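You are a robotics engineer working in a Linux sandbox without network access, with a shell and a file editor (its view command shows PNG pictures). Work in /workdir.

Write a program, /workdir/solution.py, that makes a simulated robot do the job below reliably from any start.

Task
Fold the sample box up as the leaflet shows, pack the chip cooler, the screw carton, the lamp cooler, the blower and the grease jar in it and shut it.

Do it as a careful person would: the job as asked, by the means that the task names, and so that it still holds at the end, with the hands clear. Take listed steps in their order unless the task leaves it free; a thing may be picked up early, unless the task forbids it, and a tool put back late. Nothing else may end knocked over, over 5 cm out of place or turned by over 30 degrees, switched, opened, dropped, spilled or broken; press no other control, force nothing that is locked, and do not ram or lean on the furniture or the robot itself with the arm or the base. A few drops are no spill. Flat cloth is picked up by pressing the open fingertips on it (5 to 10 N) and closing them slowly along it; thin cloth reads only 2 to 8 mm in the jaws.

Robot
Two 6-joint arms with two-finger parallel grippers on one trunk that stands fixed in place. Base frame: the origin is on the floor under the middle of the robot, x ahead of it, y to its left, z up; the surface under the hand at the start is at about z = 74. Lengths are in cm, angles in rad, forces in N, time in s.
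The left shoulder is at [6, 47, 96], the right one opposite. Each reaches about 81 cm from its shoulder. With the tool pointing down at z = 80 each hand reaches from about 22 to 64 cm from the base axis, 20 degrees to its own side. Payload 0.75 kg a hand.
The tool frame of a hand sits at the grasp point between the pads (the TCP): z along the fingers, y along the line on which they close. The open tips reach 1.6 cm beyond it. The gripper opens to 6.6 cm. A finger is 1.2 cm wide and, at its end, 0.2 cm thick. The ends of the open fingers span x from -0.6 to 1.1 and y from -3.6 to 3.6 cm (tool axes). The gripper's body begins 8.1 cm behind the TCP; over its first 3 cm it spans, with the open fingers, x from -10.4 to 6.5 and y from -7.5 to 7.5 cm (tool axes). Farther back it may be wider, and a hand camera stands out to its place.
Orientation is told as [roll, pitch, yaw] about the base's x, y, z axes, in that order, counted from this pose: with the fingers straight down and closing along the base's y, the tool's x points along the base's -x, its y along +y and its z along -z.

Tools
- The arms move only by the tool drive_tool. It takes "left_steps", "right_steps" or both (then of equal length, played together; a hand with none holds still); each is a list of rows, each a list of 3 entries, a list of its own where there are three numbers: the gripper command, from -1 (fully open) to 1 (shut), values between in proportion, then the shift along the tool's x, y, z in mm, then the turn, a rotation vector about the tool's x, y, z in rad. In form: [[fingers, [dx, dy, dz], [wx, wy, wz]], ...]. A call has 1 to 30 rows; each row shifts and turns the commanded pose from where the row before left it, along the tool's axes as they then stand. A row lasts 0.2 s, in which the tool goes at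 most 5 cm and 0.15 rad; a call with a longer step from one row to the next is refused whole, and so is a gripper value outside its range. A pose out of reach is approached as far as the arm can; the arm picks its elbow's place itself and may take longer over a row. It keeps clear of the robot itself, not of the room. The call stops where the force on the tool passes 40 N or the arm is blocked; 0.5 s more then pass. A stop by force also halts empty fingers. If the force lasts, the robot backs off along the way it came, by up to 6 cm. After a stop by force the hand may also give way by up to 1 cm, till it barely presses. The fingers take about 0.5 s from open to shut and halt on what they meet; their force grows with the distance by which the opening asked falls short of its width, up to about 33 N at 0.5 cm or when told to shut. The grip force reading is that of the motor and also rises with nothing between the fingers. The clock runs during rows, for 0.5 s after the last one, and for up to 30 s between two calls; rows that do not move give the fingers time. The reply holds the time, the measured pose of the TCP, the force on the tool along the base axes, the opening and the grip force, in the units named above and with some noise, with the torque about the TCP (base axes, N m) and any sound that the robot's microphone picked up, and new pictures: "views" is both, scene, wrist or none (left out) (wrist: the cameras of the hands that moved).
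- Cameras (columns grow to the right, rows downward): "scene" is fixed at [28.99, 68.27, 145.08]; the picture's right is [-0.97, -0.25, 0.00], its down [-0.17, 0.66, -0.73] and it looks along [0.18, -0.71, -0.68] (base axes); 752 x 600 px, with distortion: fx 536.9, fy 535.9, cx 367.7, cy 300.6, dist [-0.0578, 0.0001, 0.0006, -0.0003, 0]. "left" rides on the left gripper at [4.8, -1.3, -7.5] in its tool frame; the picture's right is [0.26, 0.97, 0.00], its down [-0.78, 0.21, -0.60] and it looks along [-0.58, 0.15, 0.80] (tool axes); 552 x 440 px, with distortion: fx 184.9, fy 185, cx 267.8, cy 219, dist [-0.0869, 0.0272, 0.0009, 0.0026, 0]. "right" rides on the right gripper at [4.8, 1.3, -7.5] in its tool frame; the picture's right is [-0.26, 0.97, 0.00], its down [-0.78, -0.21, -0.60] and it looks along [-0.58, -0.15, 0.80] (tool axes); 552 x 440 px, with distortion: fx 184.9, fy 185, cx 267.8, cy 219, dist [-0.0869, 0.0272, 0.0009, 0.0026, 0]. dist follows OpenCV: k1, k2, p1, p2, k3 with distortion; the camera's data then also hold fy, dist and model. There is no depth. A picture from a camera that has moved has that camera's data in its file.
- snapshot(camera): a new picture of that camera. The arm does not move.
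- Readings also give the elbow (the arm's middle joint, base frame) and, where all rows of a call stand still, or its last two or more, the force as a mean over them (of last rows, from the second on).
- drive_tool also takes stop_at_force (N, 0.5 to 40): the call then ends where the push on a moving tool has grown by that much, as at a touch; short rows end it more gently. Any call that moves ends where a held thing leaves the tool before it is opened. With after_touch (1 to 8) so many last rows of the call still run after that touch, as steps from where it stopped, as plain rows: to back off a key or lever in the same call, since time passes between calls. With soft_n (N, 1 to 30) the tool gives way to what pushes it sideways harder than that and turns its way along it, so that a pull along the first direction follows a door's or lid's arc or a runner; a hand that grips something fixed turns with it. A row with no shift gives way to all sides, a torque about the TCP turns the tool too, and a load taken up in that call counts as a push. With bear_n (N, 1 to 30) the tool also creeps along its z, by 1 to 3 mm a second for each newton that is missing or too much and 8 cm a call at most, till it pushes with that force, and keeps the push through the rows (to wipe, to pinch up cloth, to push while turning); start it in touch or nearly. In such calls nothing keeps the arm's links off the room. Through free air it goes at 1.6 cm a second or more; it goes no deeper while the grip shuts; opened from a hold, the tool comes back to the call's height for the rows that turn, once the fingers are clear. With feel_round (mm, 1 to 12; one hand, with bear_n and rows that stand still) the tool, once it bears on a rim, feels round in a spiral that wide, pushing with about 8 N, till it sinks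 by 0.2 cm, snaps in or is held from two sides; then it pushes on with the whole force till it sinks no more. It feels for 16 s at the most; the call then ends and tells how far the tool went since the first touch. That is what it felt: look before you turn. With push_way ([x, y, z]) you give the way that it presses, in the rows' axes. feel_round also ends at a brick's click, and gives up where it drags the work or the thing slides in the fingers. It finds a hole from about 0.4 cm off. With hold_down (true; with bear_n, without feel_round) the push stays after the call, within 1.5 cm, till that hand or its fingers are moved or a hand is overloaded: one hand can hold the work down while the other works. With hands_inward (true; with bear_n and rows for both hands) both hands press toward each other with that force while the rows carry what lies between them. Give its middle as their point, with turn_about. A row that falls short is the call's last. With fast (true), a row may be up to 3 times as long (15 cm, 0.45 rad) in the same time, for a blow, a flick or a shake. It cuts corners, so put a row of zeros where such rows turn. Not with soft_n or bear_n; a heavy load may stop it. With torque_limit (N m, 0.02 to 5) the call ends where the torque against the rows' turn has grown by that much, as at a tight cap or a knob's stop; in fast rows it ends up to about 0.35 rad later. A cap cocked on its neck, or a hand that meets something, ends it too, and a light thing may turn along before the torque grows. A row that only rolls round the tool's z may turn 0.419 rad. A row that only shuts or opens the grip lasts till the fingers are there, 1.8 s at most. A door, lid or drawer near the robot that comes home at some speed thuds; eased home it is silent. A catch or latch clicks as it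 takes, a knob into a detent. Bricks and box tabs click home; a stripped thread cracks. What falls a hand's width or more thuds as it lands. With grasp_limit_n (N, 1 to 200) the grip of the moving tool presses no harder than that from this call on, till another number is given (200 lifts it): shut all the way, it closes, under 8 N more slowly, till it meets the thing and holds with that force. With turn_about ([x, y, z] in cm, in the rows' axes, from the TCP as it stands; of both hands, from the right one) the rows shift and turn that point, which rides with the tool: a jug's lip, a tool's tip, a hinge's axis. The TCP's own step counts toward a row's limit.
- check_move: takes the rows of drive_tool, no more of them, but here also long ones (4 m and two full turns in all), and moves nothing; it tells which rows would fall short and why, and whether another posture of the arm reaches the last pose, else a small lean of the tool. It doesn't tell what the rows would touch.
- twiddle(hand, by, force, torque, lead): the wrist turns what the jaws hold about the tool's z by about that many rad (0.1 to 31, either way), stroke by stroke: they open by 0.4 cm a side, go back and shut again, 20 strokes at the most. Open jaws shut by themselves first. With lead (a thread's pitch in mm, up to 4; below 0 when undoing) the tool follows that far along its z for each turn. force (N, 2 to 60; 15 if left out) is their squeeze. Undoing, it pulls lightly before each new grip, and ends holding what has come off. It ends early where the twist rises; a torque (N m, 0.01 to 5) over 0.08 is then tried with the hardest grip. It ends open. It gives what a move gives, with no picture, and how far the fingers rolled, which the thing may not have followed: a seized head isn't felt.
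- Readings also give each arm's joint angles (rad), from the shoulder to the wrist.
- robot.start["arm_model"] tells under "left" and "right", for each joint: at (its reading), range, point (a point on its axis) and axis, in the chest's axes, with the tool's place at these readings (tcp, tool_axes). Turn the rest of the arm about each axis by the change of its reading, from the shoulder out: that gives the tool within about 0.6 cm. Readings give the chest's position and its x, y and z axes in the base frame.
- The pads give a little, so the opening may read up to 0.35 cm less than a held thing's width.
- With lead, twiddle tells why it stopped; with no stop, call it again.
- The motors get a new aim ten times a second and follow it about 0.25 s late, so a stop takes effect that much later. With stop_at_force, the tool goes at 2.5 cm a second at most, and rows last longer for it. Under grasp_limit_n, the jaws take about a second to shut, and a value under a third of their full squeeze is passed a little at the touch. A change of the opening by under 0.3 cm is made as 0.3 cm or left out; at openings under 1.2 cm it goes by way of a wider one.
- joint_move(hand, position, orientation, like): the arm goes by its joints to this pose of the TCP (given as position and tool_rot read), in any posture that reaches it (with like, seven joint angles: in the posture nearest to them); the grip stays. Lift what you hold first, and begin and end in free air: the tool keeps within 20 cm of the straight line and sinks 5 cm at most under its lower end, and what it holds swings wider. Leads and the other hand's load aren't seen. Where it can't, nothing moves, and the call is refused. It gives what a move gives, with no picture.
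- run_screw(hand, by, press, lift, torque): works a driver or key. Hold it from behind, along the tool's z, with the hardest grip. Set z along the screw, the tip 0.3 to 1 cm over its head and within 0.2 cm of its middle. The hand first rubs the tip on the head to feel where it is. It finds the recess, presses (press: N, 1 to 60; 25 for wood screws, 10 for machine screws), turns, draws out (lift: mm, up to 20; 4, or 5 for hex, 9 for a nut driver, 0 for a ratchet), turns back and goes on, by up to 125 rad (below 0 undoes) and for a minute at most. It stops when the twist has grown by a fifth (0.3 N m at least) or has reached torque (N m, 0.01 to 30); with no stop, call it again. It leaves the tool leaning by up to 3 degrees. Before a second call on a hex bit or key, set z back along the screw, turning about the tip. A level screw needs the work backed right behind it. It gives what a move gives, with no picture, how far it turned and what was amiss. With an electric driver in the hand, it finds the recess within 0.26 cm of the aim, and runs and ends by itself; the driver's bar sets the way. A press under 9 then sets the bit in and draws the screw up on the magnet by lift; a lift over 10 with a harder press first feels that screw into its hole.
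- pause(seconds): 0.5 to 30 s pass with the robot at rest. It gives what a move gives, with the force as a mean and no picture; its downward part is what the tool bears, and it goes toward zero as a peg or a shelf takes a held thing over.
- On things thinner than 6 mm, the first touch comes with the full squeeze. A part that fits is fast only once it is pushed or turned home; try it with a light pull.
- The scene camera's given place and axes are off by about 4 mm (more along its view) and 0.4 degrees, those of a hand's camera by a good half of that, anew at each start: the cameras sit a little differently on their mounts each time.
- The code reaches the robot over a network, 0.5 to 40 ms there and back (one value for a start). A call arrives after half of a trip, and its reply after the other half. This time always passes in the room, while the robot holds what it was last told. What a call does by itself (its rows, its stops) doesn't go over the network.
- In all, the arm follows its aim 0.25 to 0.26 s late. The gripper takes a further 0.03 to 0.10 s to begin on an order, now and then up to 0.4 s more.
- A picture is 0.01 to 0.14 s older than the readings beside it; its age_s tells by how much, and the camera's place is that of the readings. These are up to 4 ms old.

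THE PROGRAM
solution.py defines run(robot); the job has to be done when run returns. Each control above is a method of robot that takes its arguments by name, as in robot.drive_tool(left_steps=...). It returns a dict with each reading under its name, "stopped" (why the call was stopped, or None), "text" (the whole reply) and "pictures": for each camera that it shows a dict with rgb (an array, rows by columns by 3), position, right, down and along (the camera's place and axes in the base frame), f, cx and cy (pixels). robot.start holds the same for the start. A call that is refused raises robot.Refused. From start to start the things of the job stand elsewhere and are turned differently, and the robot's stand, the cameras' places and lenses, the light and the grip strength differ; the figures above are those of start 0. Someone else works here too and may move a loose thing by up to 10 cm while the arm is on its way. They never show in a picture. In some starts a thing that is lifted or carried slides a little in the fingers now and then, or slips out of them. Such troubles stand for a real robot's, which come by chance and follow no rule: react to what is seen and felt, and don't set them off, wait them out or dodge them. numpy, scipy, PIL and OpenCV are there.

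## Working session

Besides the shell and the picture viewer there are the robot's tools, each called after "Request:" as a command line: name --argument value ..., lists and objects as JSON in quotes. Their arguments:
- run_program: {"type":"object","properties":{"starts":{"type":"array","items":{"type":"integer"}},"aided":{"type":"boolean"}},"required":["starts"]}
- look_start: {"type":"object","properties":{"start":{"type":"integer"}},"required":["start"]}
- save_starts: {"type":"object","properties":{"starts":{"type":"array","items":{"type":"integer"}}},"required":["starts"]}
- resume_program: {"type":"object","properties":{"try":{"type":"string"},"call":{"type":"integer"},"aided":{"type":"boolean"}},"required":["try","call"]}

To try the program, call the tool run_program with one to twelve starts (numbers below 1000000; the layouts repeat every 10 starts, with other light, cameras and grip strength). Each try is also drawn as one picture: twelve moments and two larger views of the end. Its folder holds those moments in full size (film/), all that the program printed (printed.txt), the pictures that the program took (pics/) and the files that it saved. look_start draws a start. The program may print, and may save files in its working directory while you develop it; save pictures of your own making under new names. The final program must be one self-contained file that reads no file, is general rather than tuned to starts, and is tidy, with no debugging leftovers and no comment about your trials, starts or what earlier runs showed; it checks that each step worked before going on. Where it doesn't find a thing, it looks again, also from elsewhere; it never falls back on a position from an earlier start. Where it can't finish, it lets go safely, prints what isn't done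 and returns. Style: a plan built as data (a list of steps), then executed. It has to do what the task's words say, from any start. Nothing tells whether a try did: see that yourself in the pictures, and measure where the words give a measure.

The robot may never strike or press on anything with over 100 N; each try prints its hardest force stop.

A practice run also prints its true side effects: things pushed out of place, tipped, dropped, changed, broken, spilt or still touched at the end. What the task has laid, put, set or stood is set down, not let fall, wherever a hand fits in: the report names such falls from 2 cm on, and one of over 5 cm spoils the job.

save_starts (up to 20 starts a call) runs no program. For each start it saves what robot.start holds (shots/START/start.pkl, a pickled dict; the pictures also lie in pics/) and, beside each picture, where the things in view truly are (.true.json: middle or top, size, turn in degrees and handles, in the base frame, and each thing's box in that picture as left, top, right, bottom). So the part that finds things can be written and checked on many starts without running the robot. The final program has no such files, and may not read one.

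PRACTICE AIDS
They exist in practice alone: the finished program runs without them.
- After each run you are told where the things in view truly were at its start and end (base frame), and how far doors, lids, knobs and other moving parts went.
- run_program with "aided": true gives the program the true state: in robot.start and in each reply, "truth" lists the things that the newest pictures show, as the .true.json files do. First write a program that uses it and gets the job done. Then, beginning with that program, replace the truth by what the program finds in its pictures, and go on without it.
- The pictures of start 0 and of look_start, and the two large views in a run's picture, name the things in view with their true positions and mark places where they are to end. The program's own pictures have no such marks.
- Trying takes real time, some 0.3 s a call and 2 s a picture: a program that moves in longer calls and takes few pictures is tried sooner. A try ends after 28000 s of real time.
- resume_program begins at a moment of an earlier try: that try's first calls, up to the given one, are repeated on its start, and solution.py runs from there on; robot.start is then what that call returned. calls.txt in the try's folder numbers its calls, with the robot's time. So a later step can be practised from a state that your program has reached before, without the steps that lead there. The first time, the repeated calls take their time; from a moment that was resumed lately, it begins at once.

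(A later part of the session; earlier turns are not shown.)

```bash
cd /workdir/dev; cat see.py track.py room.py
```

```text
class View(Cam):
    """A picture with the maps that tell card from table, and the arm's joints when it was taken."""

    def __init__(s, p, arm=None):
        super().__init__(p)
        f = cv2.GaussianBlur(s.rgb.astype(np.float32), (0, 0), 0.7)
        s.white, s.light = f.min(2), f.max(2)
        s.green = np.clip(((f[..., 1] - f[..., 0]) / (f[..., 1] + 10) - 0.12) / 0.12, 0, 1) * np.clip((f[..., 1] - 25) / 15, 0, 1)
        s.card = np.clip((s.white - 70) / 50, 0, 1) * (1 - s.green) - s.green
        s.arm, s.given = arm, s.T.copy()
        if arm:
            s.q, s.gap, s.seat = arm.q.copy(), arm.gap, inv(arm.read) @ s.given

    def sees(s, P):
        Pc = xf(inv(s.T), P)
        uv = s.pix(Pc)
        inside = np.all((uv > 4) & (uv < np.array(s.white.shape[::-1]) - 5), -1)
        return uv, inside & (Pc[..., 2] > 1.5) & (np.hypot(Pc[..., 0], Pc[..., 1]) < 2.2 * Pc[..., 2])

    def normals(s, P, along, out):
        """Pixels of edge points, and the edge's outward normal in the picture."""
        uv = s.proj(P)
        t = s.proj(P + 0.02 * along) - uv
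        n = np.c_[t[:, 1], -t[:, 0]] / (np.linalg.norm(t, axis=1)[:, None] + 1e-9)
        return uv, n * np.sign(np.sum(n * (s.proj(P + 0.02 * out) - uv), 1))[:, None]


def sample(img, uv):
    return map_coordinates(img, [uv[..., 1], uv[..., 0]], order=1, mode='nearest')


def find_steps(img, uv, n, reach, gate=None):
    """Strongest fall of brightness along each normal: its pixel and its height."""
    t = np.arange(-reach - 1, reach + 1.1, 0.5)
    S = uv[:, None] + t[None, :, None] * n[:, None]
    v = sample(img, S)
    fall = v[:, :-4] - v[:, 4:]
    worth = fall if gate is None else fall * sample(gate, S[:, 2:-2] + 2.5 * n[:, None])
    k, i = np.clip(worth.argmax(1), 1, fall.shape[1] - 2), np.arange(len(uv))
    a, b, c = fall[i, k - 1], fall[i, k], fall[i, k + 1]
    off = t[2:-2][k] + 0.5 * np.clip((c - a) / (2 * (2 * b - a - c) + 1e-6), -1, 1)
    return uv + off[:, None] * n, worth[i, k]


CUT = EDGES[EDGES[:, 5] < 0]
FLAT = np.c_[CUT[:, 1:3], np.full(len(CUT), CARD / 2)]
FLAT_OUT = np.c_[CUT[:, 3:5], np.zeros(len(CUT))]
FLAT_ALONG = np.cross([0, 0, 1.0], FLAT_OUT)


def blank_score(view, B, band):
    """How well a flat blank at B has card inside its outline and table outside."""
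    total = 0
    for sign in (1, -1):
        uv, ok = view.sees(xf(B, FLAT - sign * band * FLAT_OUT))
        uv = np.rint(uv[ok]).astype(int)
        total += sign * view.card[uv[:, 1], uv[:, 0]].sum()
    return total


def find_blank(view):
    """The flat blank's place, searched for over the whole table."""
    best = []
    for yaw in range(-60, 61, 5):
        best += [(blank_score(view, box_pose(x, y, yaw), 1.5), x, y, yaw) for x in range(30, 62, 2) for y in range(-20, 26, 2)]
    p = np.array(max(best)[1:], float)
    steps = np.array(list(np.ndindex(5, 5, 5))) - 2.0
    for size in (0.6, 0.25):
        p = max(p + steps * size * [1, 1, 2.5], key=lambda c: blank_score(view, box_pose(*c), 1.5 * size))
    return p


def sight_blank(view, B, turn):
    """The camera's pose against the flat blank and the weight of that measurement, or None."""
    start, pivot = view.T.copy(), pose(np.eye(3), -view.seat[:3, :3].T @ view.seat[:3, 3] if view.arm else [0, 0, 0])
    steps = np.array(list(np.ndindex(7, 7, 7))) / 3 - 1
    for size in (turn, turn / 3):
        T = view.T
        trials = [T @ pivot @ pose(rotv(w * size), [0, 0, 0]) @ inv(pivot) for w in steps]
        view.T = max(trials, key=lambda C: blank_score(view, T @ inv(C) @ B, 0.3 + 8 * size))
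    P, along, out = xf(B, FLAT), FLAT_ALONG @ B[:3, :3].T, FLAT_OUT @ B[:3, :3].T
    for reach in (12, 8, 5, 3, 2):
        uv, n = view.normals(P, along, out)
        hit, height = find_steps(view.white, uv, n, reach, view.green)
        ok, T = (height > 30) & view.sees(P)[1], view.T
        if ok.sum() < 45:
            return None

        def residuals(x):
            miss = np.sum((view.pix(xf(inv(T @ nudge(x)), P[ok])) - hit[ok]) * n[ok], 1)
            return np.r_[miss, unnudge(inv(start) @ T @ nudge(x)) * [10, 10, 10, 0.5, 0.5, 0.5]]
        fit = least_squares(residuals, np.zeros(6), loss='cauchy', f_scale=max(0.5, reach / 5))
        view.T = T @ nudge(fit.x)
    if np.median(np.abs(fit.fun)) > 0.4:
        return None
    spread = np.linalg.inv(fit.jac.T @ fit.jac) + np.diag([0.001] * 3 + [0.03] * 3) ** 2
    return inv(B) @ view.T, np.linalg.cholesky(np.linalg.inv(spread)).T


def finger_outline(gap):
    """Points on the fingertips' outline as a hand's camera sees it, and the way it runs (tool frame)."""
    P, along = [], []
    for side in (1, -1):
        a, b = np.array([-0.154, side * gap / 2, 1.6]), np.array([0.906, side * gap / 2, 1.6])
        for p, q in [(a + [-0.3, 0, -1.6], a), (a, b), (b, b + [0.2, side * 1.1, -1.6])]:
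            P += [p + (q - p) * t for t in np.linspace(0.2, 0.8, 5)]
            along += [side * (q - p)] * 5
    return np.array(P), np.array(along)


def sight_fingers(views):
    """Where the open fingertips' outline lies in a hand's pictures: points, pixels and normals."""
    view, P, along = views[0], *finger_outline(OPEN)
    light = np.percentile([v.light for v in views], 75, axis=0)
    shift = np.zeros(3)
    for reach in (8, 5, 3, 2):
        def pixels(x, Q=P):
            return view.pix(xf(inv(view.seat), Q) - x)
        uv = pixels(shift)
        t = pixels(shift, P + 0.01 * along) - uv
        n = np.c_[-t[:, 1], t[:, 0]] / np.linalg.norm(t, axis=1)[:, None]
        hit, height = find_steps(light, uv, n, reach)
        ok = height > 20
        shift = least_squares(lambda x: np.r_[np.sum((pixels(x) - hit) * n, 1)[ok], x], shift, loss='soft_l1', f_scale=0.5).x
    return P[ok], hit[ok], n[ok]


def calibrate(arms, sights, fingers, place):
    """Fits the blank's place and each arm's joint offsets, shift and camera mount to all sightings."""
    prior = np.array([0.015, 0.015, 0.015, 0.05, 0.05, 0.08, 0.4, 0.4, 0.15, 0.005, 0.005, 0.005, 0.25, 0.25, 0.35])

    def apply(x):
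        for a, p in zip(arms, x[3:].reshape(-1, 15) * prior):
            a.offsets, a.shift, a.mount = p[:6], p[6:9], nudge(p[9:])
        return box_pose(*(place + x[:3]))

    def residuals(x):
        B, out = apply(x), [x[3:]]
        for view, C, weight in sights:
            if view.arm:
                out.append(weight @ unnudge(inv(B @ C) @ view.arm.true(view.q) @ view.seat @ view.arm.mount))
            else:
                out.append(unnudge(inv(view.given) @ B @ C) / [0.007, 0.007, 0.007, 0.4, 0.4, 0.7])
        for view, (P, hit, n) in fingers:
            out.append(np.sum((view.pix(xf(inv(view.seat @ view.arm.mount), P)) - hit) * n, 1) / 0.8)
        return np.concatenate(out)
    x = least_squares(residuals, np.zeros(3 + 15 * len(arms)), diff_step=None, x_scale=1.0).x
    x = least_squares(residuals, x, loss='soft_l1', f_scale=2.0).x
    apply(x)
    return place + x[:3]
def sides_of(P):
    return [(P[k % len(P)], P[(k + 1) % len(P)]) for k in range(6)]


FACES = np.array([[[[*a, z], [*b, z]] for a, b in sides_of(P)] for P in OUTLINES for z in (-CARD / 2, CARD / 2)])
OWNER = np.repeat(np.arange(len(NAMES)), 2)


def cut_edges():
    """The blank's cut edges, which are brown: panel, both ends and the outward normal."""
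    out = []
    for i, P in enumerate(OUTLINES):
        for a, b in sides_of(P)[:len(P)]:
            n = unit([b[1] - a[1], a[0] - b[0]])
            if not any(within(Q, ((a + b) / 2 + 0.03 * n)[None])[0] for Q in OUTLINES):
                out.append([i, *a, 0, *b, 0, *n, 0])
    out = np.array(out)
    return out[:, 0].astype(int), out[:, 1:].reshape(-1, 3, 3)


CUT_OWNER, CUT_LINES = cut_edges()


def units(V):
    return V / (np.linalg.norm(V, axis=-1, keepdims=True) + 1e-12)


def cover(F, eye, rays):
    """How deep (rad) each ray lies within the box's silhouette; below zero it misses the box."""
    M = F[OWNER]
    V = np.einsum('fij,fekj->kefi', M[:, :3, :3], FACES) + M[:, :3, 3] - eye
    N = units(np.cross(V[0], V[1])) * np.sign(np.sum(M[:, :3, 2] * V[0, 0], 1))[:, None]
    return (N.astype(np.float32).reshape(-1, 3) @ rays.T).reshape(6, len(M), -1).min(0).max(0)


def off_cut(F, eye, rays):
    """How far (rad) each ray passes from the nearest cut edge that faces the camera."""
    M = F[CUT_OWNER]
    A, B, out = np.einsum('fij,fkj->kfi', M[:, :3, :3], CUT_LINES)
    A, B = A + M[:, :3, 3] - eye, B + M[:, :3, 3] - eye
    facing = np.sum(out * units(A + B), 1) < 0.1
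    A, B = units(A[facing]), units(B[facing])
    N = units(np.cross(A, B))
    beyond = np.minimum(0, np.minimum(np.cross(N, A) @ rays.T, np.cross(B, N) @ rays.T))
    return np.hypot(N @ rays.T, beyond).min(0, initial=1.0)


class Sight:
    """What a picture tells of the box: rays to card and table, to their boundary and to brown edges."""

    def __init__(s, view):
        s.view, s.eye, s.pixel = view, view.T[:3, 3], 1 / view.K[0, 0]
        f = cv2.GaussianBlur(view.rgb.astype(np.float32), (0, 0), 1.0)
        rows, cols = np.mgrid[4:f.shape[0] - 4:7, 4:f.shape[1] - 4:7].reshape(2, -1)
        label, (rays, near) = view.card[rows, cols], s.cast(np.c_[cols, rows])
        keep = near & (np.abs(label) > 0.5)
        s.grid, s.label = rays[keep], label[keep]
        tint = f[..., 1] - f[..., 0]
        uv, n = s.ridges(np.hypot(*np.gradient(tint)), tint, 4.0)
        inside = uv - 4 * n
        good = (sample(view.green, uv + 3 * n) > 0.8) & (sample(view.card, inside) > 0.3) & (sample(view.light, uv - 2 * n) > 70)
        uv, n = [v[good][::1 + good.sum() // 600] for v in (uv, n)]
        (s.edge, near), beyond = s.cast(uv), s.cast(uv + 2 * n)[0]
        s.edge, s.beyond = s.edge[near], beyond[near]
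        s.band = np.linalg.norm(s.edge - s.beyond, axis=1)
        warm = (f[..., 0] - f[..., 2]) / (f[..., 0] + 20)
        thin = cv2.morphologyEx(np.maximum(warm, -0.03), cv2.MORPH_TOPHAT, np.ones((13, 13), np.uint8))
        crest = (thin > 0.08) & (view.light > 50) & (view.white < 220) & (thin >= 0.9 * cv2.dilate(thin, np.ones((3, 3), np.uint8)))
        uv = np.argwhere(crest)[:, ::-1]
        s.brown = s.cast(uv[::1 + len(uv) // 400])[0]

    def cast(s, uv):
        """Unit rays through pixels, and whether they meet the table where the work goes on."""
        d = units(s.view.rays(uv)) if len(uv) else np.zeros((0, 3))
        P = s.eye + d * ((TABLE - s.eye[2]) / np.minimum(d[:, 2], -1e-3))[:, None]
        return d.astype(np.float32), (P[:, 0] > 15) & (P[:, 0] < np.where(np.abs(P[:, 1]) < 24, 65, 72)) & (np.abs(P[:, 1]) < 61)

    @staticmethod
    def ridges(slope, tint, least):
        """Pixels where the tint changes fastest, and the way in which it grows."""
        at = np.argwhere(slope > least)
        uv = at[:, ::-1].astype(float)
        n = units(np.stack(np.gradient(tint)[::-1], -1)[at[:, 0], at[:, 1]])
        a, b, c = [sample(slope, uv + k * n) for k in (-1, 0, 1)]
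        top = (b >= a) & (b > c)
        return (uv + n * ((c - a) / (2 * (2 * b - a - c) + 1e-6))[:, None])[top], n[top]

    def score(s, F, blur):
        near = np.exp(-(off_cut(F, s.eye, s.brown) / blur) ** 2).sum()
        return s.label[cover(F, s.eye, s.grid) > 0].sum() + 0.15 * near

    def misses(s, F):
        return np.r_[cover(F, s.eye, s.beyond) + s.band, off_cut(F, s.eye, s.brown)] / s.pixel


class Box:
    """The box's place (x, y, yaw) and its crease angles, as last seen or expected."""

    def __init__(s, place):
        s.state = np.r_[place, np.zeros(len(NAMES))]
        s.doubt = np.zeros(len(s.state))

    def __getitem__(s, name):
        return s.state[3 + IX[name]]

    def expect(s, name, angle, doubt):
        s.state[3 + IX[name]], s.doubt[3 + IX[name]] = angle, doubt

    @property
    def pose(s):
        return box_pose(*s.state[:3])

    def frames(s, state=None, **angles):
        state = (s.state if state is None else state).copy()
        for name, angle in angles.items():
            state[3 + IX[name]] = angle
        return panel_frames(box_pose(*state[:3]), state[3:])

    def fit(s, sights, slid=1.5):
        """Fits the state to the sights; returns how many boundary points agree with it, and their share."""
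        s.doubt[:3] = slid, slid, 3 * slid
        free, start = np.flatnonzero(s.doubt > 0), s.state.copy()
        doubt = s.doubt[free]

        def state(x):
            full = start.copy()
            full[free] += x * doubt
            return full

        def worth(x, blur):
            F = s.frames(state(x))
            return sum(v.score(F, blur) for v in sights) - 1.5 * x @ x
        x = np.zeros(len(free))
        for size, blur in ((0.7, 0.06), (0.5, 0.05), (0.25, 0.03), (0.1, 0.02)):
            for k in np.flatnonzero(np.r_[[True] * 3, doubt[3:] > 4]):
                x = max((x + size * j * np.eye(len(x))[k] for j in range(-3, 4)), key=lambda c: worth(c, blur))
        for scale in (4.0, 1.5, 0.8):
            def residuals(c):
                F = s.frames(state(c))
                m = np.concatenate([v.misses(F) for v in sights]) / scale
                return np.r_[0.5 * m / np.sqrt(1 + m * m / 4), c]
            x = least_squares(residuals, x, jac=lambda c: slopes(residuals, c, 0.004), max_nfev=8).x
        J = slopes(residuals, x, 0.02)
        s.state, s.spread = state(x), np.zeros(len(start))
        s.spread[free] = np.sqrt(np.diag(np.linalg.inv(J.T @ J))) * doubt
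        s.doubt[free] = np.clip(3 * s.spread[free], 2, doubt)
        F = s.frames()
        m = np.abs(np.concatenate([v.misses(F)[:len(v.edge)] for v in sights]))
        return np.sum(m < 2), np.sum(m < 2) / max(1, np.sum(m < 20))


def slopes(f, x, step):
    y = f(x)
    return np.array([(f(x + step * e) - y) / step for e in np.eye(len(x))]).T
STAND_X, STAND_Z, TABLE_EDGE, LEAFLET_X = 18.3, 83.3, 28.3, 66.0


def hand_boxes(side):
    """The hand behind its fingers as boxes in the tool frame: rail, camera, drive housing, wrist."""
    return np.array([[[-2.5, -7.5, -9.5], [2.0, 7.5, -7.0]],
                     [[2.0, -1.4 * side - 1, -9.0], [6.4, -1.4 * side + 1, -6.8]],
                     [[-11.5, -2.3, -12.5], [-2.0, 2.3, -8.5]],
                     [[-3.0, -3.2, -22.0], [3.0, 3.2, -9.5]]])


def hand_points(side):
    return np.array([lo + (hi - lo) * np.array(k) / 2 for lo, hi in hand_boxes(side) for k in np.ndindex(3, 3, 3)])


def body_gap(T, side, P):
    """How far points stay from the hand's body."""
    Q = xf(inv(T), P)[:, None]
    lo, hi = hand_boxes(side).transpose(1, 0, 2)
    return np.linalg.norm(np.maximum(np.maximum(lo - Q, Q - hi), 0), axis=2).min()


def finger_gap(T, gap, P):
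    """About how far points stay from the fingers; below zero they are inside one."""
    x, y, z = xf(inv(T), P).T
    back = 1.6 - z
    return np.max([-back, back - 9, gap / 2 - np.abs(y), 0.94 * (np.abs(y) - gap / 2 - np.minimum(0.2 + 0.36 * back, 2.4)),
                   0.96 * (np.abs(x - 0.38) - np.minimum(0.53 + 0.3 * back, 2.5))], 0).min()


def panel_points(pitch=1.0):
    out = [np.c_[EDGES[:, :3]]]
    for i, P in enumerate(OUTLINES):
        G = np.stack(np.meshgrid(*[np.arange(a + pitch / 2, b, pitch) for a, b in zip(P.min(0), P.max(0))]), -1).reshape(-1, 2)
        G = G[within(P, G)]
        out.append(np.c_[np.full(len(G), i), G])
    return np.vstack(out)


SKIN = panel_points()


def skin(F, without=()):
    """Points all over the box for panel frames F, leaving out the named panels."""
    S = SKIN[~np.isin(SKIN[:, 0], [IX[n] for n in without])]
    M = F[S[:, 0].astype(int)]
    return M[:, :3, 0] * S[:, 1:2] + M[:, :3, 1] * S[:, 2:3] + M[:, :3, 3]


def short_of(value, wanted, unit=1.0):
    return max(0.0, (wanted - value) / unit) ** 2


def strain(arm, T, things=None):
    """How awkward a pose is for an arm: about 1 for each limit that it comes near."""
    q, over = arm.joints(T, None)
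    P = xf(T, hand_points(arm.side))
    cost = short_of(-over, 9, 3) + short_of(q[4], 0.4, 0.15) + short_of(1.9, q[4], 0.15) + short_of(1.1, q[1], 0.07)
    cost += short_of(2.7, abs(q[5]), 0.2) + short_of(1.6, abs(q[3]), 0.6) + short_of(room_gap(P), 2.5, 1)
    if things is not None:
        cost += short_of(body_gap(T, arm.side, things), 2, 1)
    return cost


def effort(arm, poses, things=None):
    """The mean strain along a path, and much more where a wrist joint would have to pass its end."""
    turns = np.diff([arm.joints(T, None)[0] for T in poses], axis=0)
    return np.mean([strain(arm, T, things) for T in poses]) + 20 * np.any(np.abs(turns) > 3.0)


def room_gap(P):
    """How far points stay from the table, the robot's stand and the leaflet."""
    x, y, z = P.T
    leaflet = np.maximum(np.abs(y) - 23, 0.9 * (LEAFLET_X + 0.4 * (z - TABLE) - x))
    return np.min([z - TABLE, np.maximum(x - STAND_X, z - STAND_Z), leaflet])


def arm_line(arm, q):
    """Points along the forearm and the hand."""
    E, W, T, _ = arm.chain.links(q + arm.offsets)
    return np.vstack([np.linspace(E, W, 8), np.linspace(W, xf(T, [0, 0, -9]), 4)[1:]])


def crowding(arm, T, other, poses):
    """About 1 where an arm at this pose comes too near the other arm at any of its poses."""
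    swept = np.vstack([np.vstack([xf(P, hand_points(other.side)), arm_line(other, other.joints(P, None)[0])]) for P in poses])
    return short_of(body_gap(T, arm.side, swept), 5, 1.5) + short_of(cdist(arm_line(arm, arm.joints(T, None)[0]), swept).min(), 10, 2)


def clearance(arm, q, gap, things, other):
    """The least distance of an arm from the room, the given points and the other arm."""
    T, line = arm.true(q), arm_line(arm, q)
    P = xf(T, np.vstack([hand_points(arm.side), [[0.38, y * gap / 2, 1.6] for y in (-1, 1)]]))
    Q = np.vstack([xf(other.aim, hand_points(other.side)), other.aim[:3, 3]])
    far = arm_line(other, other.q_aim)
    return min(room_gap(P), body_gap(T, arm.side, things), finger_gap(T, gap, things), cdist(line[:8], things).min() - 4,
               body_gap(T, arm.side, Q) - 2, body_gap(T, arm.side, far) - 5, cdist(line, far).min() - 10)


def crease(F, name, at):
    """Frame on a crease: x runs out along the flat flap, z is the normal of the panel it hangs on."""
    parent, p, d, _ = PANELS[name]
    return F[IX[parent]] @ pose(rz(math.atan2(d[1], d[0])), (p[0], at, 0) if d[0] else (at, p[1], 0))


def astride(H, u, w, lean, gap, flip, finger=-1):
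    """Tool pose with the jaws across a crease, leaning inward, the inner (-1) or outer (1) fingertip at (u, w)."""
    R = ry(-rad(lean)) @ frame([0, 0, -1], [flip, 0, 0])
    w += 0.2 * max(0.0, -finger * math.sin(rad(lean)))
    return H @ tip_pose(R, [u, 0, w], TIP + [0, finger * flip * gap / 2, 0])
```

```bash
cd /workdir/dev; cat job.py fold.py
```

```text
class Failed(Exception):
    pass


class Bench:
    """The robot at its table: getting about, calibrating and keeping track of the box."""

    def __init__(s, robot):
        s.rig = Rig(robot)
        s.left, s.right = s.rig.left, s.rig.right
        s.box, s.scene, s.loose = None, None, np.array([[0, 0, 0.0]])

    def other(s, arm):
        return s.right if arm is s.left else s.left

    def things(s, without=()):
        return np.vstack([skin(s.box.frames(), without), s.loose]) if s.box else s.loose

    def go(s, arm, goal, width=None, margin=1.5, **options):
        """Takes a hand to a pose through free air, by way of higher poses where the direct way isn't clear."""
        if arm.unsure:
            s.rig.settle(arm)
        things, start, best = s.things(), arm.aim, (-np.inf, None)
        gaps = {arm.width, arm.width if width is None else width}
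        inward = unit(arm.chain.S - start[:3, 3]) * [1, 1, 0]
        for h, back in ((0, 0), (5, 0), (10, 0), (16, 0), (10, 10), (20, 12)):
            via = [pose(T[:3, :3], raised(T, h)[:3, 3] + back * inward) for T in (start, goal)] if h else []
            q = [arm.q_aim] + [arm.joints(T, None)[0] for T in via + [goal]]
            path = []
            for a, b in zip(q, q[1:]):
                n = 1 + int(span(arm.true(a), arm.true(b), 3.0) + 2 * np.abs(b - a).max())
                path += list(np.linspace(a, b, n + 1)[1:])
            room = [min(clearance(arm, c, g, things, s.other(arm)) for g in gaps) for c in path]
            worth = min(room) - min(margin, room[-1] - 0.1, clearance(arm, q[0], arm.width, things, s.other(arm)) - 0.1)
            if worth > best[0]:
                best = worth, path
            if worth >= 0:
                break
        if best[0] < -0.5:
            note('tight way', round(best[0], 1))
        return s.rig.move({arm: [arm.true(c) for c in best[1]]}, **{'speed': 4.0, 'free': True, 'width': width, **options})

    def park(s, arm, **options):
        return s.go(arm, tip_pose(frame(lean(0, 0), [0, 1, 0]), [33, 44 * arm.side, 96]), **options)

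    def view(s, camera):
        """A picture from a hand's camera or the scene's, placed as calibrated."""
        arm = s.rig.arms.get(camera)
        view = View(s.rig.robot.snapshot(camera=camera)['pictures'][camera], arm)
        if arm:
            view.T = arm.now @ view.seat @ arm.mount
        elif s.scene is not None:
            view.T = s.scene
        return view

    def survey_poses(s, arm, count):
        """Easy poses over the blank that differ as much as may be in their joint angles."""
        rng, options = np.random.default_rng(1), []
        for p in rng.uniform([-12, 5 * arm.side - 13, 6, -180, 0, -180], [12, 5 * arm.side + 13 + 8 * (arm.side > 0), 12, 180, 40, 180], (700, 6)):
            T = tip_pose(frame(lean(p[3], p[4]), lean(p[5], 90)), xf(s.box.pose, p[:3]))
            ahead = units(xf(inv(T), xf(s.box.pose, FLAT)) - [4.8, 0, -7.5])
            if strain(arm, T) < 0.4 and np.sum((ahead[:, 2] > 0.6) & (ahead[:, 0] > -0.55)) > 80:
                options.append((T, arm.joints(T, None)[0] * [3, 3, 3, 1.5, 2, 1]))
        chosen = [options[0]]
        while len(chosen) < count:
            chosen.append(max(options, key=lambda o: min(np.linalg.norm(o[1] - c[1]) for c in chosen)))
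        return [T for T, q in sorted(chosen, key=lambda o: o[1][5])]

    def survey(s):
        """Finds the flat blank and, by looking at it from many poses, how the arms differ from their readings."""
        for arm in (s.left, s.right):
            s.park(arm, width=OPEN)
        for attempt in range(4):
            s.scene, s.box = None, None
            scene = s.view('scene')
            s.box = Box(find_blank(scene))
            first = sight_blank(scene, s.box.pose, 0.005)
            if not first:
                continue
            sights, fingers = [(scene, *first)], []
            for arm in (s.right, s.left):
                views = []
                for T in s.survey_poses(arm, 8):
                    s.go(arm, T, margin=3, rest=1)
                    views.append(s.view(arm.hand))
                    seen = sight_blank(views[-1], s.box.pose, 0.1)
                    sights += [(views[-1], *seen)] if seen else []
                fingers.append((views[0], sight_fingers(views)))
                s.park(arm)
            last = sight_blank(s.view('scene'), s.box.pose, 0.005)
            still = last and np.abs(xf(last[0] @ inv(first[0]), FLAT) - FLAT)[:, :2].max() < 0.4
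            note('survey', [sum(v.arm is a for v, *_ in sights) for a in (s.left, s.right)], still)
            if still and all(sum(v.arm is a for v, *_ in sights) >= 5 for a in (s.left, s.right)):
                s.box = Box(calibrate([s.left, s.right], sights, fingers, s.box.state[:3]))
                s.scene = s.box.pose @ first[0]
                return
        raise Failed('the flat box was not found')

    def look(s, *arms, slid=1.0):
        """Updates the box's place and angles from the scene's camera and those of the given hands."""
        sights = [Sight(s.view(c)) for c in ['scene'] + [a.hand for a in arms]]
        before, tries = (s.box.state.copy(), s.box.doubt.copy()), []
        for doubt, shift in [(slid, (0, 0))] + [(3.0, (x, y)) for x in (0, -6, 6) for y in (0, -6, 6)]:
            s.box.state, s.box.doubt = before[0].copy(), before[1].copy()
            s.box.state[:2] += shift
            count, share = s.box.fit(sights, doubt)
            tries.append((count, share, s.box.state, s.box.doubt))
            if share > 0.75 and count > 120:
                break
        count, share, s.box.state, s.box.doubt = max(tries, key=lambda t: t[0])
        seen(s, sights, count, share, len(tries))
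        return share
# flap: (its width, the stretch of its crease where the free edge runs straight)
FLAPS = {'near': (WALL, -6.5, 6.5), 'far': (WALL, -6.5, 6.5), 'near_wing': (4.32, 20.0, 26.5), 'far_wing': (4.32, 20.0, 26.5),
         'tuck': (4.3, -6.5, 6.5), 'near_back': (5.87, -12.5, -12.5), 'far_back': (5.87, 12.5, 12.5)}
EAR_WIDTH = 4.93
FLIPS = (1, -1)
UPRIGHT, LEAN, PRESS = -2.5, 39.5, 23
FLOOR = CARD / 2


def gap_for(width, angle, u, lean):
    """The opening at which jaws astride a crease hold its flap at this angle."""
    a, p = rad(angle), rad(lean)
    along, normal, closing = np.array([[math.cos(a), math.sin(a)], [math.sin(a), -math.cos(a)], [math.cos(p), math.sin(p)]])
    tip = np.array([u, FLOOR + 0.2 * max(0.0, closing[1])])
    if angle < 90 + lean:
        return (width * along + CARD / 2 * normal - tip) @ closing
    return (CARD / 2 - tip @ normal) / (closing @ normal)


def bend_for(rest):
    """How far a crease has to be bent so that it springs back to this angle."""
    return 15 + rest / 0.6


def rest_after(bend):
    return 0.6 * (bend - 15)


class Folder(Bench):
    """Folds the flaps that one hand can manage, and moves the box to where that hand works well."""

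    def stance(s, arm, name, spots, stations):
        """At which spot along a crease, and which way round, the jaws best go through these (u, lean, gap) stations."""
        F, things = s.box.frames(), s.things([name] + [n for n in NAMES if PANELS[n][0] == name])

        def cost(at, flip):
            H = crease(F, name, at)
            return sum(strain(arm, astride(H, u, 0.1, lean, gap, flip), things) for u, lean, gap in stations) + \
                0.01 * (at - np.mean(spots)) ** 2 + 0.03 * abs(arm.joints(astride(H, 0, 0, 0, OPEN, flip), None)[0][5] - arm.q[5])
        at, flip = min(((at, flip) for at in spots for flip in FLIPS), key=lambda c: cost(*c))
        note('stance', name, round(at, 1), flip, round(cost(at, flip), 1))
        return at, flip

    def purchase(s, name, stroke):
        """What to take a side by, as (flap, width, spots): lying flat on the table, its own edge gives a finger too little hold."""
        ear, (width, lo, hi) = name + '_back', FLAPS[name]
        if s.box[name] > 5:
            return name, width, np.linspace(lo, hi, 7)
        jut, at = min((xf(crease(s.box.frames(), name, at), [width, 0, 0])[0], at) for at in (lo, hi))
        if jut < TABLE_EDGE + 0.5 and stroke % 4 == 0:
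            return name, width, [at]
        return (name, EAR_WIDTH, [10.4]) if s.box[ear] > 7 else (ear, FLAPS[ear][0], FLAPS[ear][1:2])

    def fold_side(s, name, rest, place=None):
        """Bends a side up, stroke by stroke, until it stays at the wanted angle."""
        arm, extra = s.left, 0
        for stroke in range(16):
            if s.box[name] > rest - 2:
                return
            if place and (np.abs(s.box.state[:3] - place) > [3, 3, 7]).any():
                s.carry(place)
            flap, width, spots = s.purchase(name, stroke)
            at, flip = s.stance(arm, flap, spots, [(-1.5, UPRIGHT, OPEN), (-1.5, LEAN, 5)])
            s.go(arm, astride(crease(s.box.frames(), flap, at), -3, 9, 0, OPEN, flip), width=OPEN, rest=1)
            s.look(arm)
            angle, H, bend = max(0.0, s.box[flap]), crease(s.box.frames(), flap, at), bend_for(rest) + extra if flap == name else 28
            if angle < 40:
                reached = s.lift_stroke(arm, H, flip, width, angle, bend + 4)
            else:
                reached = s.over_stroke(arm, H, flip, width, angle, bend)
            s.let_go(arm, H, flip)
            s.box.expect(flap, max(angle, rest_after(reached)), 12)
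            s.look(arm)
            extra += (rest - s.box[name]) / 0.6 * (reached >= bend_for(rest))
        raise Failed(f'the {name} side does not stay up')

    def pin(s, arm, H, flip, u, snug=0.0):
        """Sets the open jaws down astride a flap and presses the card on the table inside its crease."""
        s.rig.move({arm: astride(H, u + snug, 1.0, UPRIGHT, OPEN, flip)}, free=True)
        s.rig.move({arm: [astride(H, x, FLOOR + 0.05, UPRIGHT, OPEN, flip) for x in (u + snug, u)]}, speed=0.4)
        arm.finger = -flip
        return not s.rig.move({arm: [astride(H, u, 0.1, UPRIGHT, OPEN, flip)] * 2}, push={arm: [0, 0, -PRESS]})['stopped']

    def lift_stroke(s, arm, H, flip, width, angle, bend):
        """The outer finger takes a low flap's edge up by friction as the hand leans; returns the bend reached."""
        u, reached = gap_for(width, angle, 0, 0) - 0.2 - OPEN, angle
        if not s.pin(arm, H, flip, u, snug=0.6):
            return reached
        s.rig.move({arm: astride(H, u, 0.1, UPRIGHT, OPEN - 0.1, flip)}, width=0, grasp_limit_n=8 if angle < 4 else 7)
        u = gap_for(width, angle, 0, 0) - arm.gap
        leans = np.linspace(UPRIGHT, LEAN, 43)
        hold = width * np.sin(rad(angle - UPRIGHT)) + u * np.sin(rad(UPRIGHT))
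        angles = leans + np.degrees(np.arcsin(np.clip((hold - u * np.sin(np.radians(leans))) / width, -1, 1)))
        stations = [(a, p, gap_for(width, a, u, p)) for a, p in zip(angles, leans) if a < bend + 1]
        for part in np.array_split(np.array(stations), 2):
            r = s.rig.move({arm: [astride(H, u, 0.1, p, g, flip) for a, p, g in part[::-5][::-1]]}, speed=1.2)
            tell(s, arm, H, flip, f'lift {np.round(part[-1],1)}')
            if r['stopped'] or arm.gap < part[-1, 2] - 1:
                return (reached + part[-1, 0]) / 2
            reached = part[-1, 0]
        return reached

    def over_stroke(s, arm, H, flip, width, angle, bend):
        """The closing jaws take a raised flap on over the pinning fingertip; returns the bend reached."""
        u = max(gap_for(width, angle, 0, 0) + 0.4 - OPEN, -0.95 * width, np.interp(bend, [150, 172], [-3.2, -4.4]))
        bend = min(bend, np.interp(-u, [2.0, 3.8], [135, 172]))
        if not s.pin(arm, H, flip, u):
            return angle
        angles = np.linspace(angle, bend, 2 + int((bend - angle) / 7))[1:]
        leans = np.interp(angles, [angle, max(angle + 10, 75), 150], [UPRIGHT, 5, LEAN])
        gaps = [min(OPEN, gap_for(width, a, u, p)) for a, p in zip(angles, leans)]
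        r = s.rig.move({arm: [astride(H, u, 0.1, p, g, flip) for p, g in zip(leans, gaps)]}, width=gaps, speed=1.6,
                       push={arm: [0, 0, -16]}, grasp_limit_n=200, rest=1)
        tell(s, arm, H, flip, f'over {bend:.0f} u{u:.1f} want gap {gaps[-1]:.2f}')
        return (angle + bend) / 2 if r['stopped'] else bend

    def let_go(s, arm, H, flip):
        """Opens the jaws and rights the hand about the pinning fingertip, then lifts it off."""
        T = inv(H) @ arm.now
        u, lean = xf(T, [TIP[0], -flip * arm.gap / 2, TIP[2]])[0], math.degrees(math.atan2(T[0, 2], -T[2, 2]))
        s.rig.move({arm: astride(H, u, 0.1, lean, arm.gap, flip)}, push={arm: [0, 0, -10]})
        arm.width, gaps, leans = arm.gap, np.linspace(arm.gap, OPEN, 4)[1:], np.linspace(lean, 0, 4)[1:]
        s.rig.move({arm: [astride(H, u, 0.1, p, g, flip) for p, g in zip(leans, gaps)]}, width=gaps, grasp_limit_n=200)
        s.rig.move({arm: arm.aim}, push={arm: [0, 0, 0]})
        arm.finger = 0
        s.rig.move({arm: [astride(H, u, w, 0, OPEN, flip) for w in (2, 8)]}, speed=2.5, rest=1)

    def wall_grip(s, name, at, flip, slant, angle=None, depth=1.9):
        """Tool pose with the jaws on either face of a wall that stands at an angle, slanting along it."""
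        lean = np.clip(s.box[name] - 60, -25, 0) if angle is None else angle - 90
        R = ry(-rad(lean)) @ rotv([rad(slant), 0, 0]) @ frame([0, 0, -1], [flip, 0, 0])
        return crease(s.box.frames(), name, at) @ tip_pose(R, ry(-rad(lean)) @ [-0.3 * (name == 'front'), 0, depth + 0.01 * abs(slant)])

    def handles(s, *names):
        return [(n, at, flip, slant) for n in names if s.box[n] > 24 for at in (-4.5, -2, 0, 2, 4.5) for flip in FLIPS for slant in (-24, -12, 0, 12, 24)]

    def take_wall(s, arm, names, cost=lambda handle, T: 0.0):
        """Pinches one of the named walls, in the way that costs least."""
        other, things = s.other(arm), s.things(names + ['rim', 'inner'] * ('front' in names))

        def total(handle):
            T = s.wall_grip(*handle)
            return strain(arm, T, things) + crowding(arm, T, other, [other.aim]) + 0.02 * handle[1] ** 2 + (handle[3] / 30) ** 2 + cost(handle, T)
        best = min(s.handles(*names), key=total)
        note('take', best, round(total(best), 1))
        s.go(arm, backed(s.wall_grip(*best), 7), width=OPEN, rest=1)
        s.look(arm)
        T = s.wall_grip(*best)
        s.rig.move({arm: T}, speed=1.5)
        s.rig.move({arm: [T] * 6}, width=np.linspace(5.5, 0, 6), grasp_limit_n=200, rest=1)
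        where(s, arm, 'took')
        if s.box[best[0]] < rest_after(65):
            s.box.expect(best[0], rest_after(65), 8)
        return best, T

    def leave_wall(s, arm):
        s.rig.move({arm: arm.aim}, width=5, grasp_limit_n=200, push={arm: [0, 0, 0]}, rest=1)
        s.rig.move({arm: backed(arm.aim, 7)}, width=OPEN, rest=1)

    def moved_with_box(s, T, place):
        return box_pose(*place) @ inv(s.box.pose) @ T

    def drag(s, arm, place):
        """Draws the box, which this hand has pinched, over the table to a place."""
        goal = s.moved_with_box(arm.aim, place)
        s.rig.move({arm: [raised(arm.aim, 0.4), raised(goal, 0.4), goal]}, speed=2.0, rest=1)
        s.box.state[:3] = place

    def carry(s, place):
        """Takes the box by a standing side and draws it to a place."""
        arm = s.left
        for attempt in range(3 if s.handles('near', 'far') else 0):
            if (np.abs(s.box.state[:3] - place) < [1.5, 1.5, 4]).all():
                return True
            s.take_wall(arm, ['near', 'far'], lambda handle, T: 2 * effort(arm, [T, s.moved_with_box(T, place)]))
            s.drag(arm, place)
            s.leave_wall(arm)
            s.look(arm, slid=2.0)
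        return (np.abs(s.box.state[:3] - place) < [3, 3, 6]).all()

    def move_box(s, place):
        if not s.carry(place):
            raise Failed('the box could not be moved to where the hands reach it')
```

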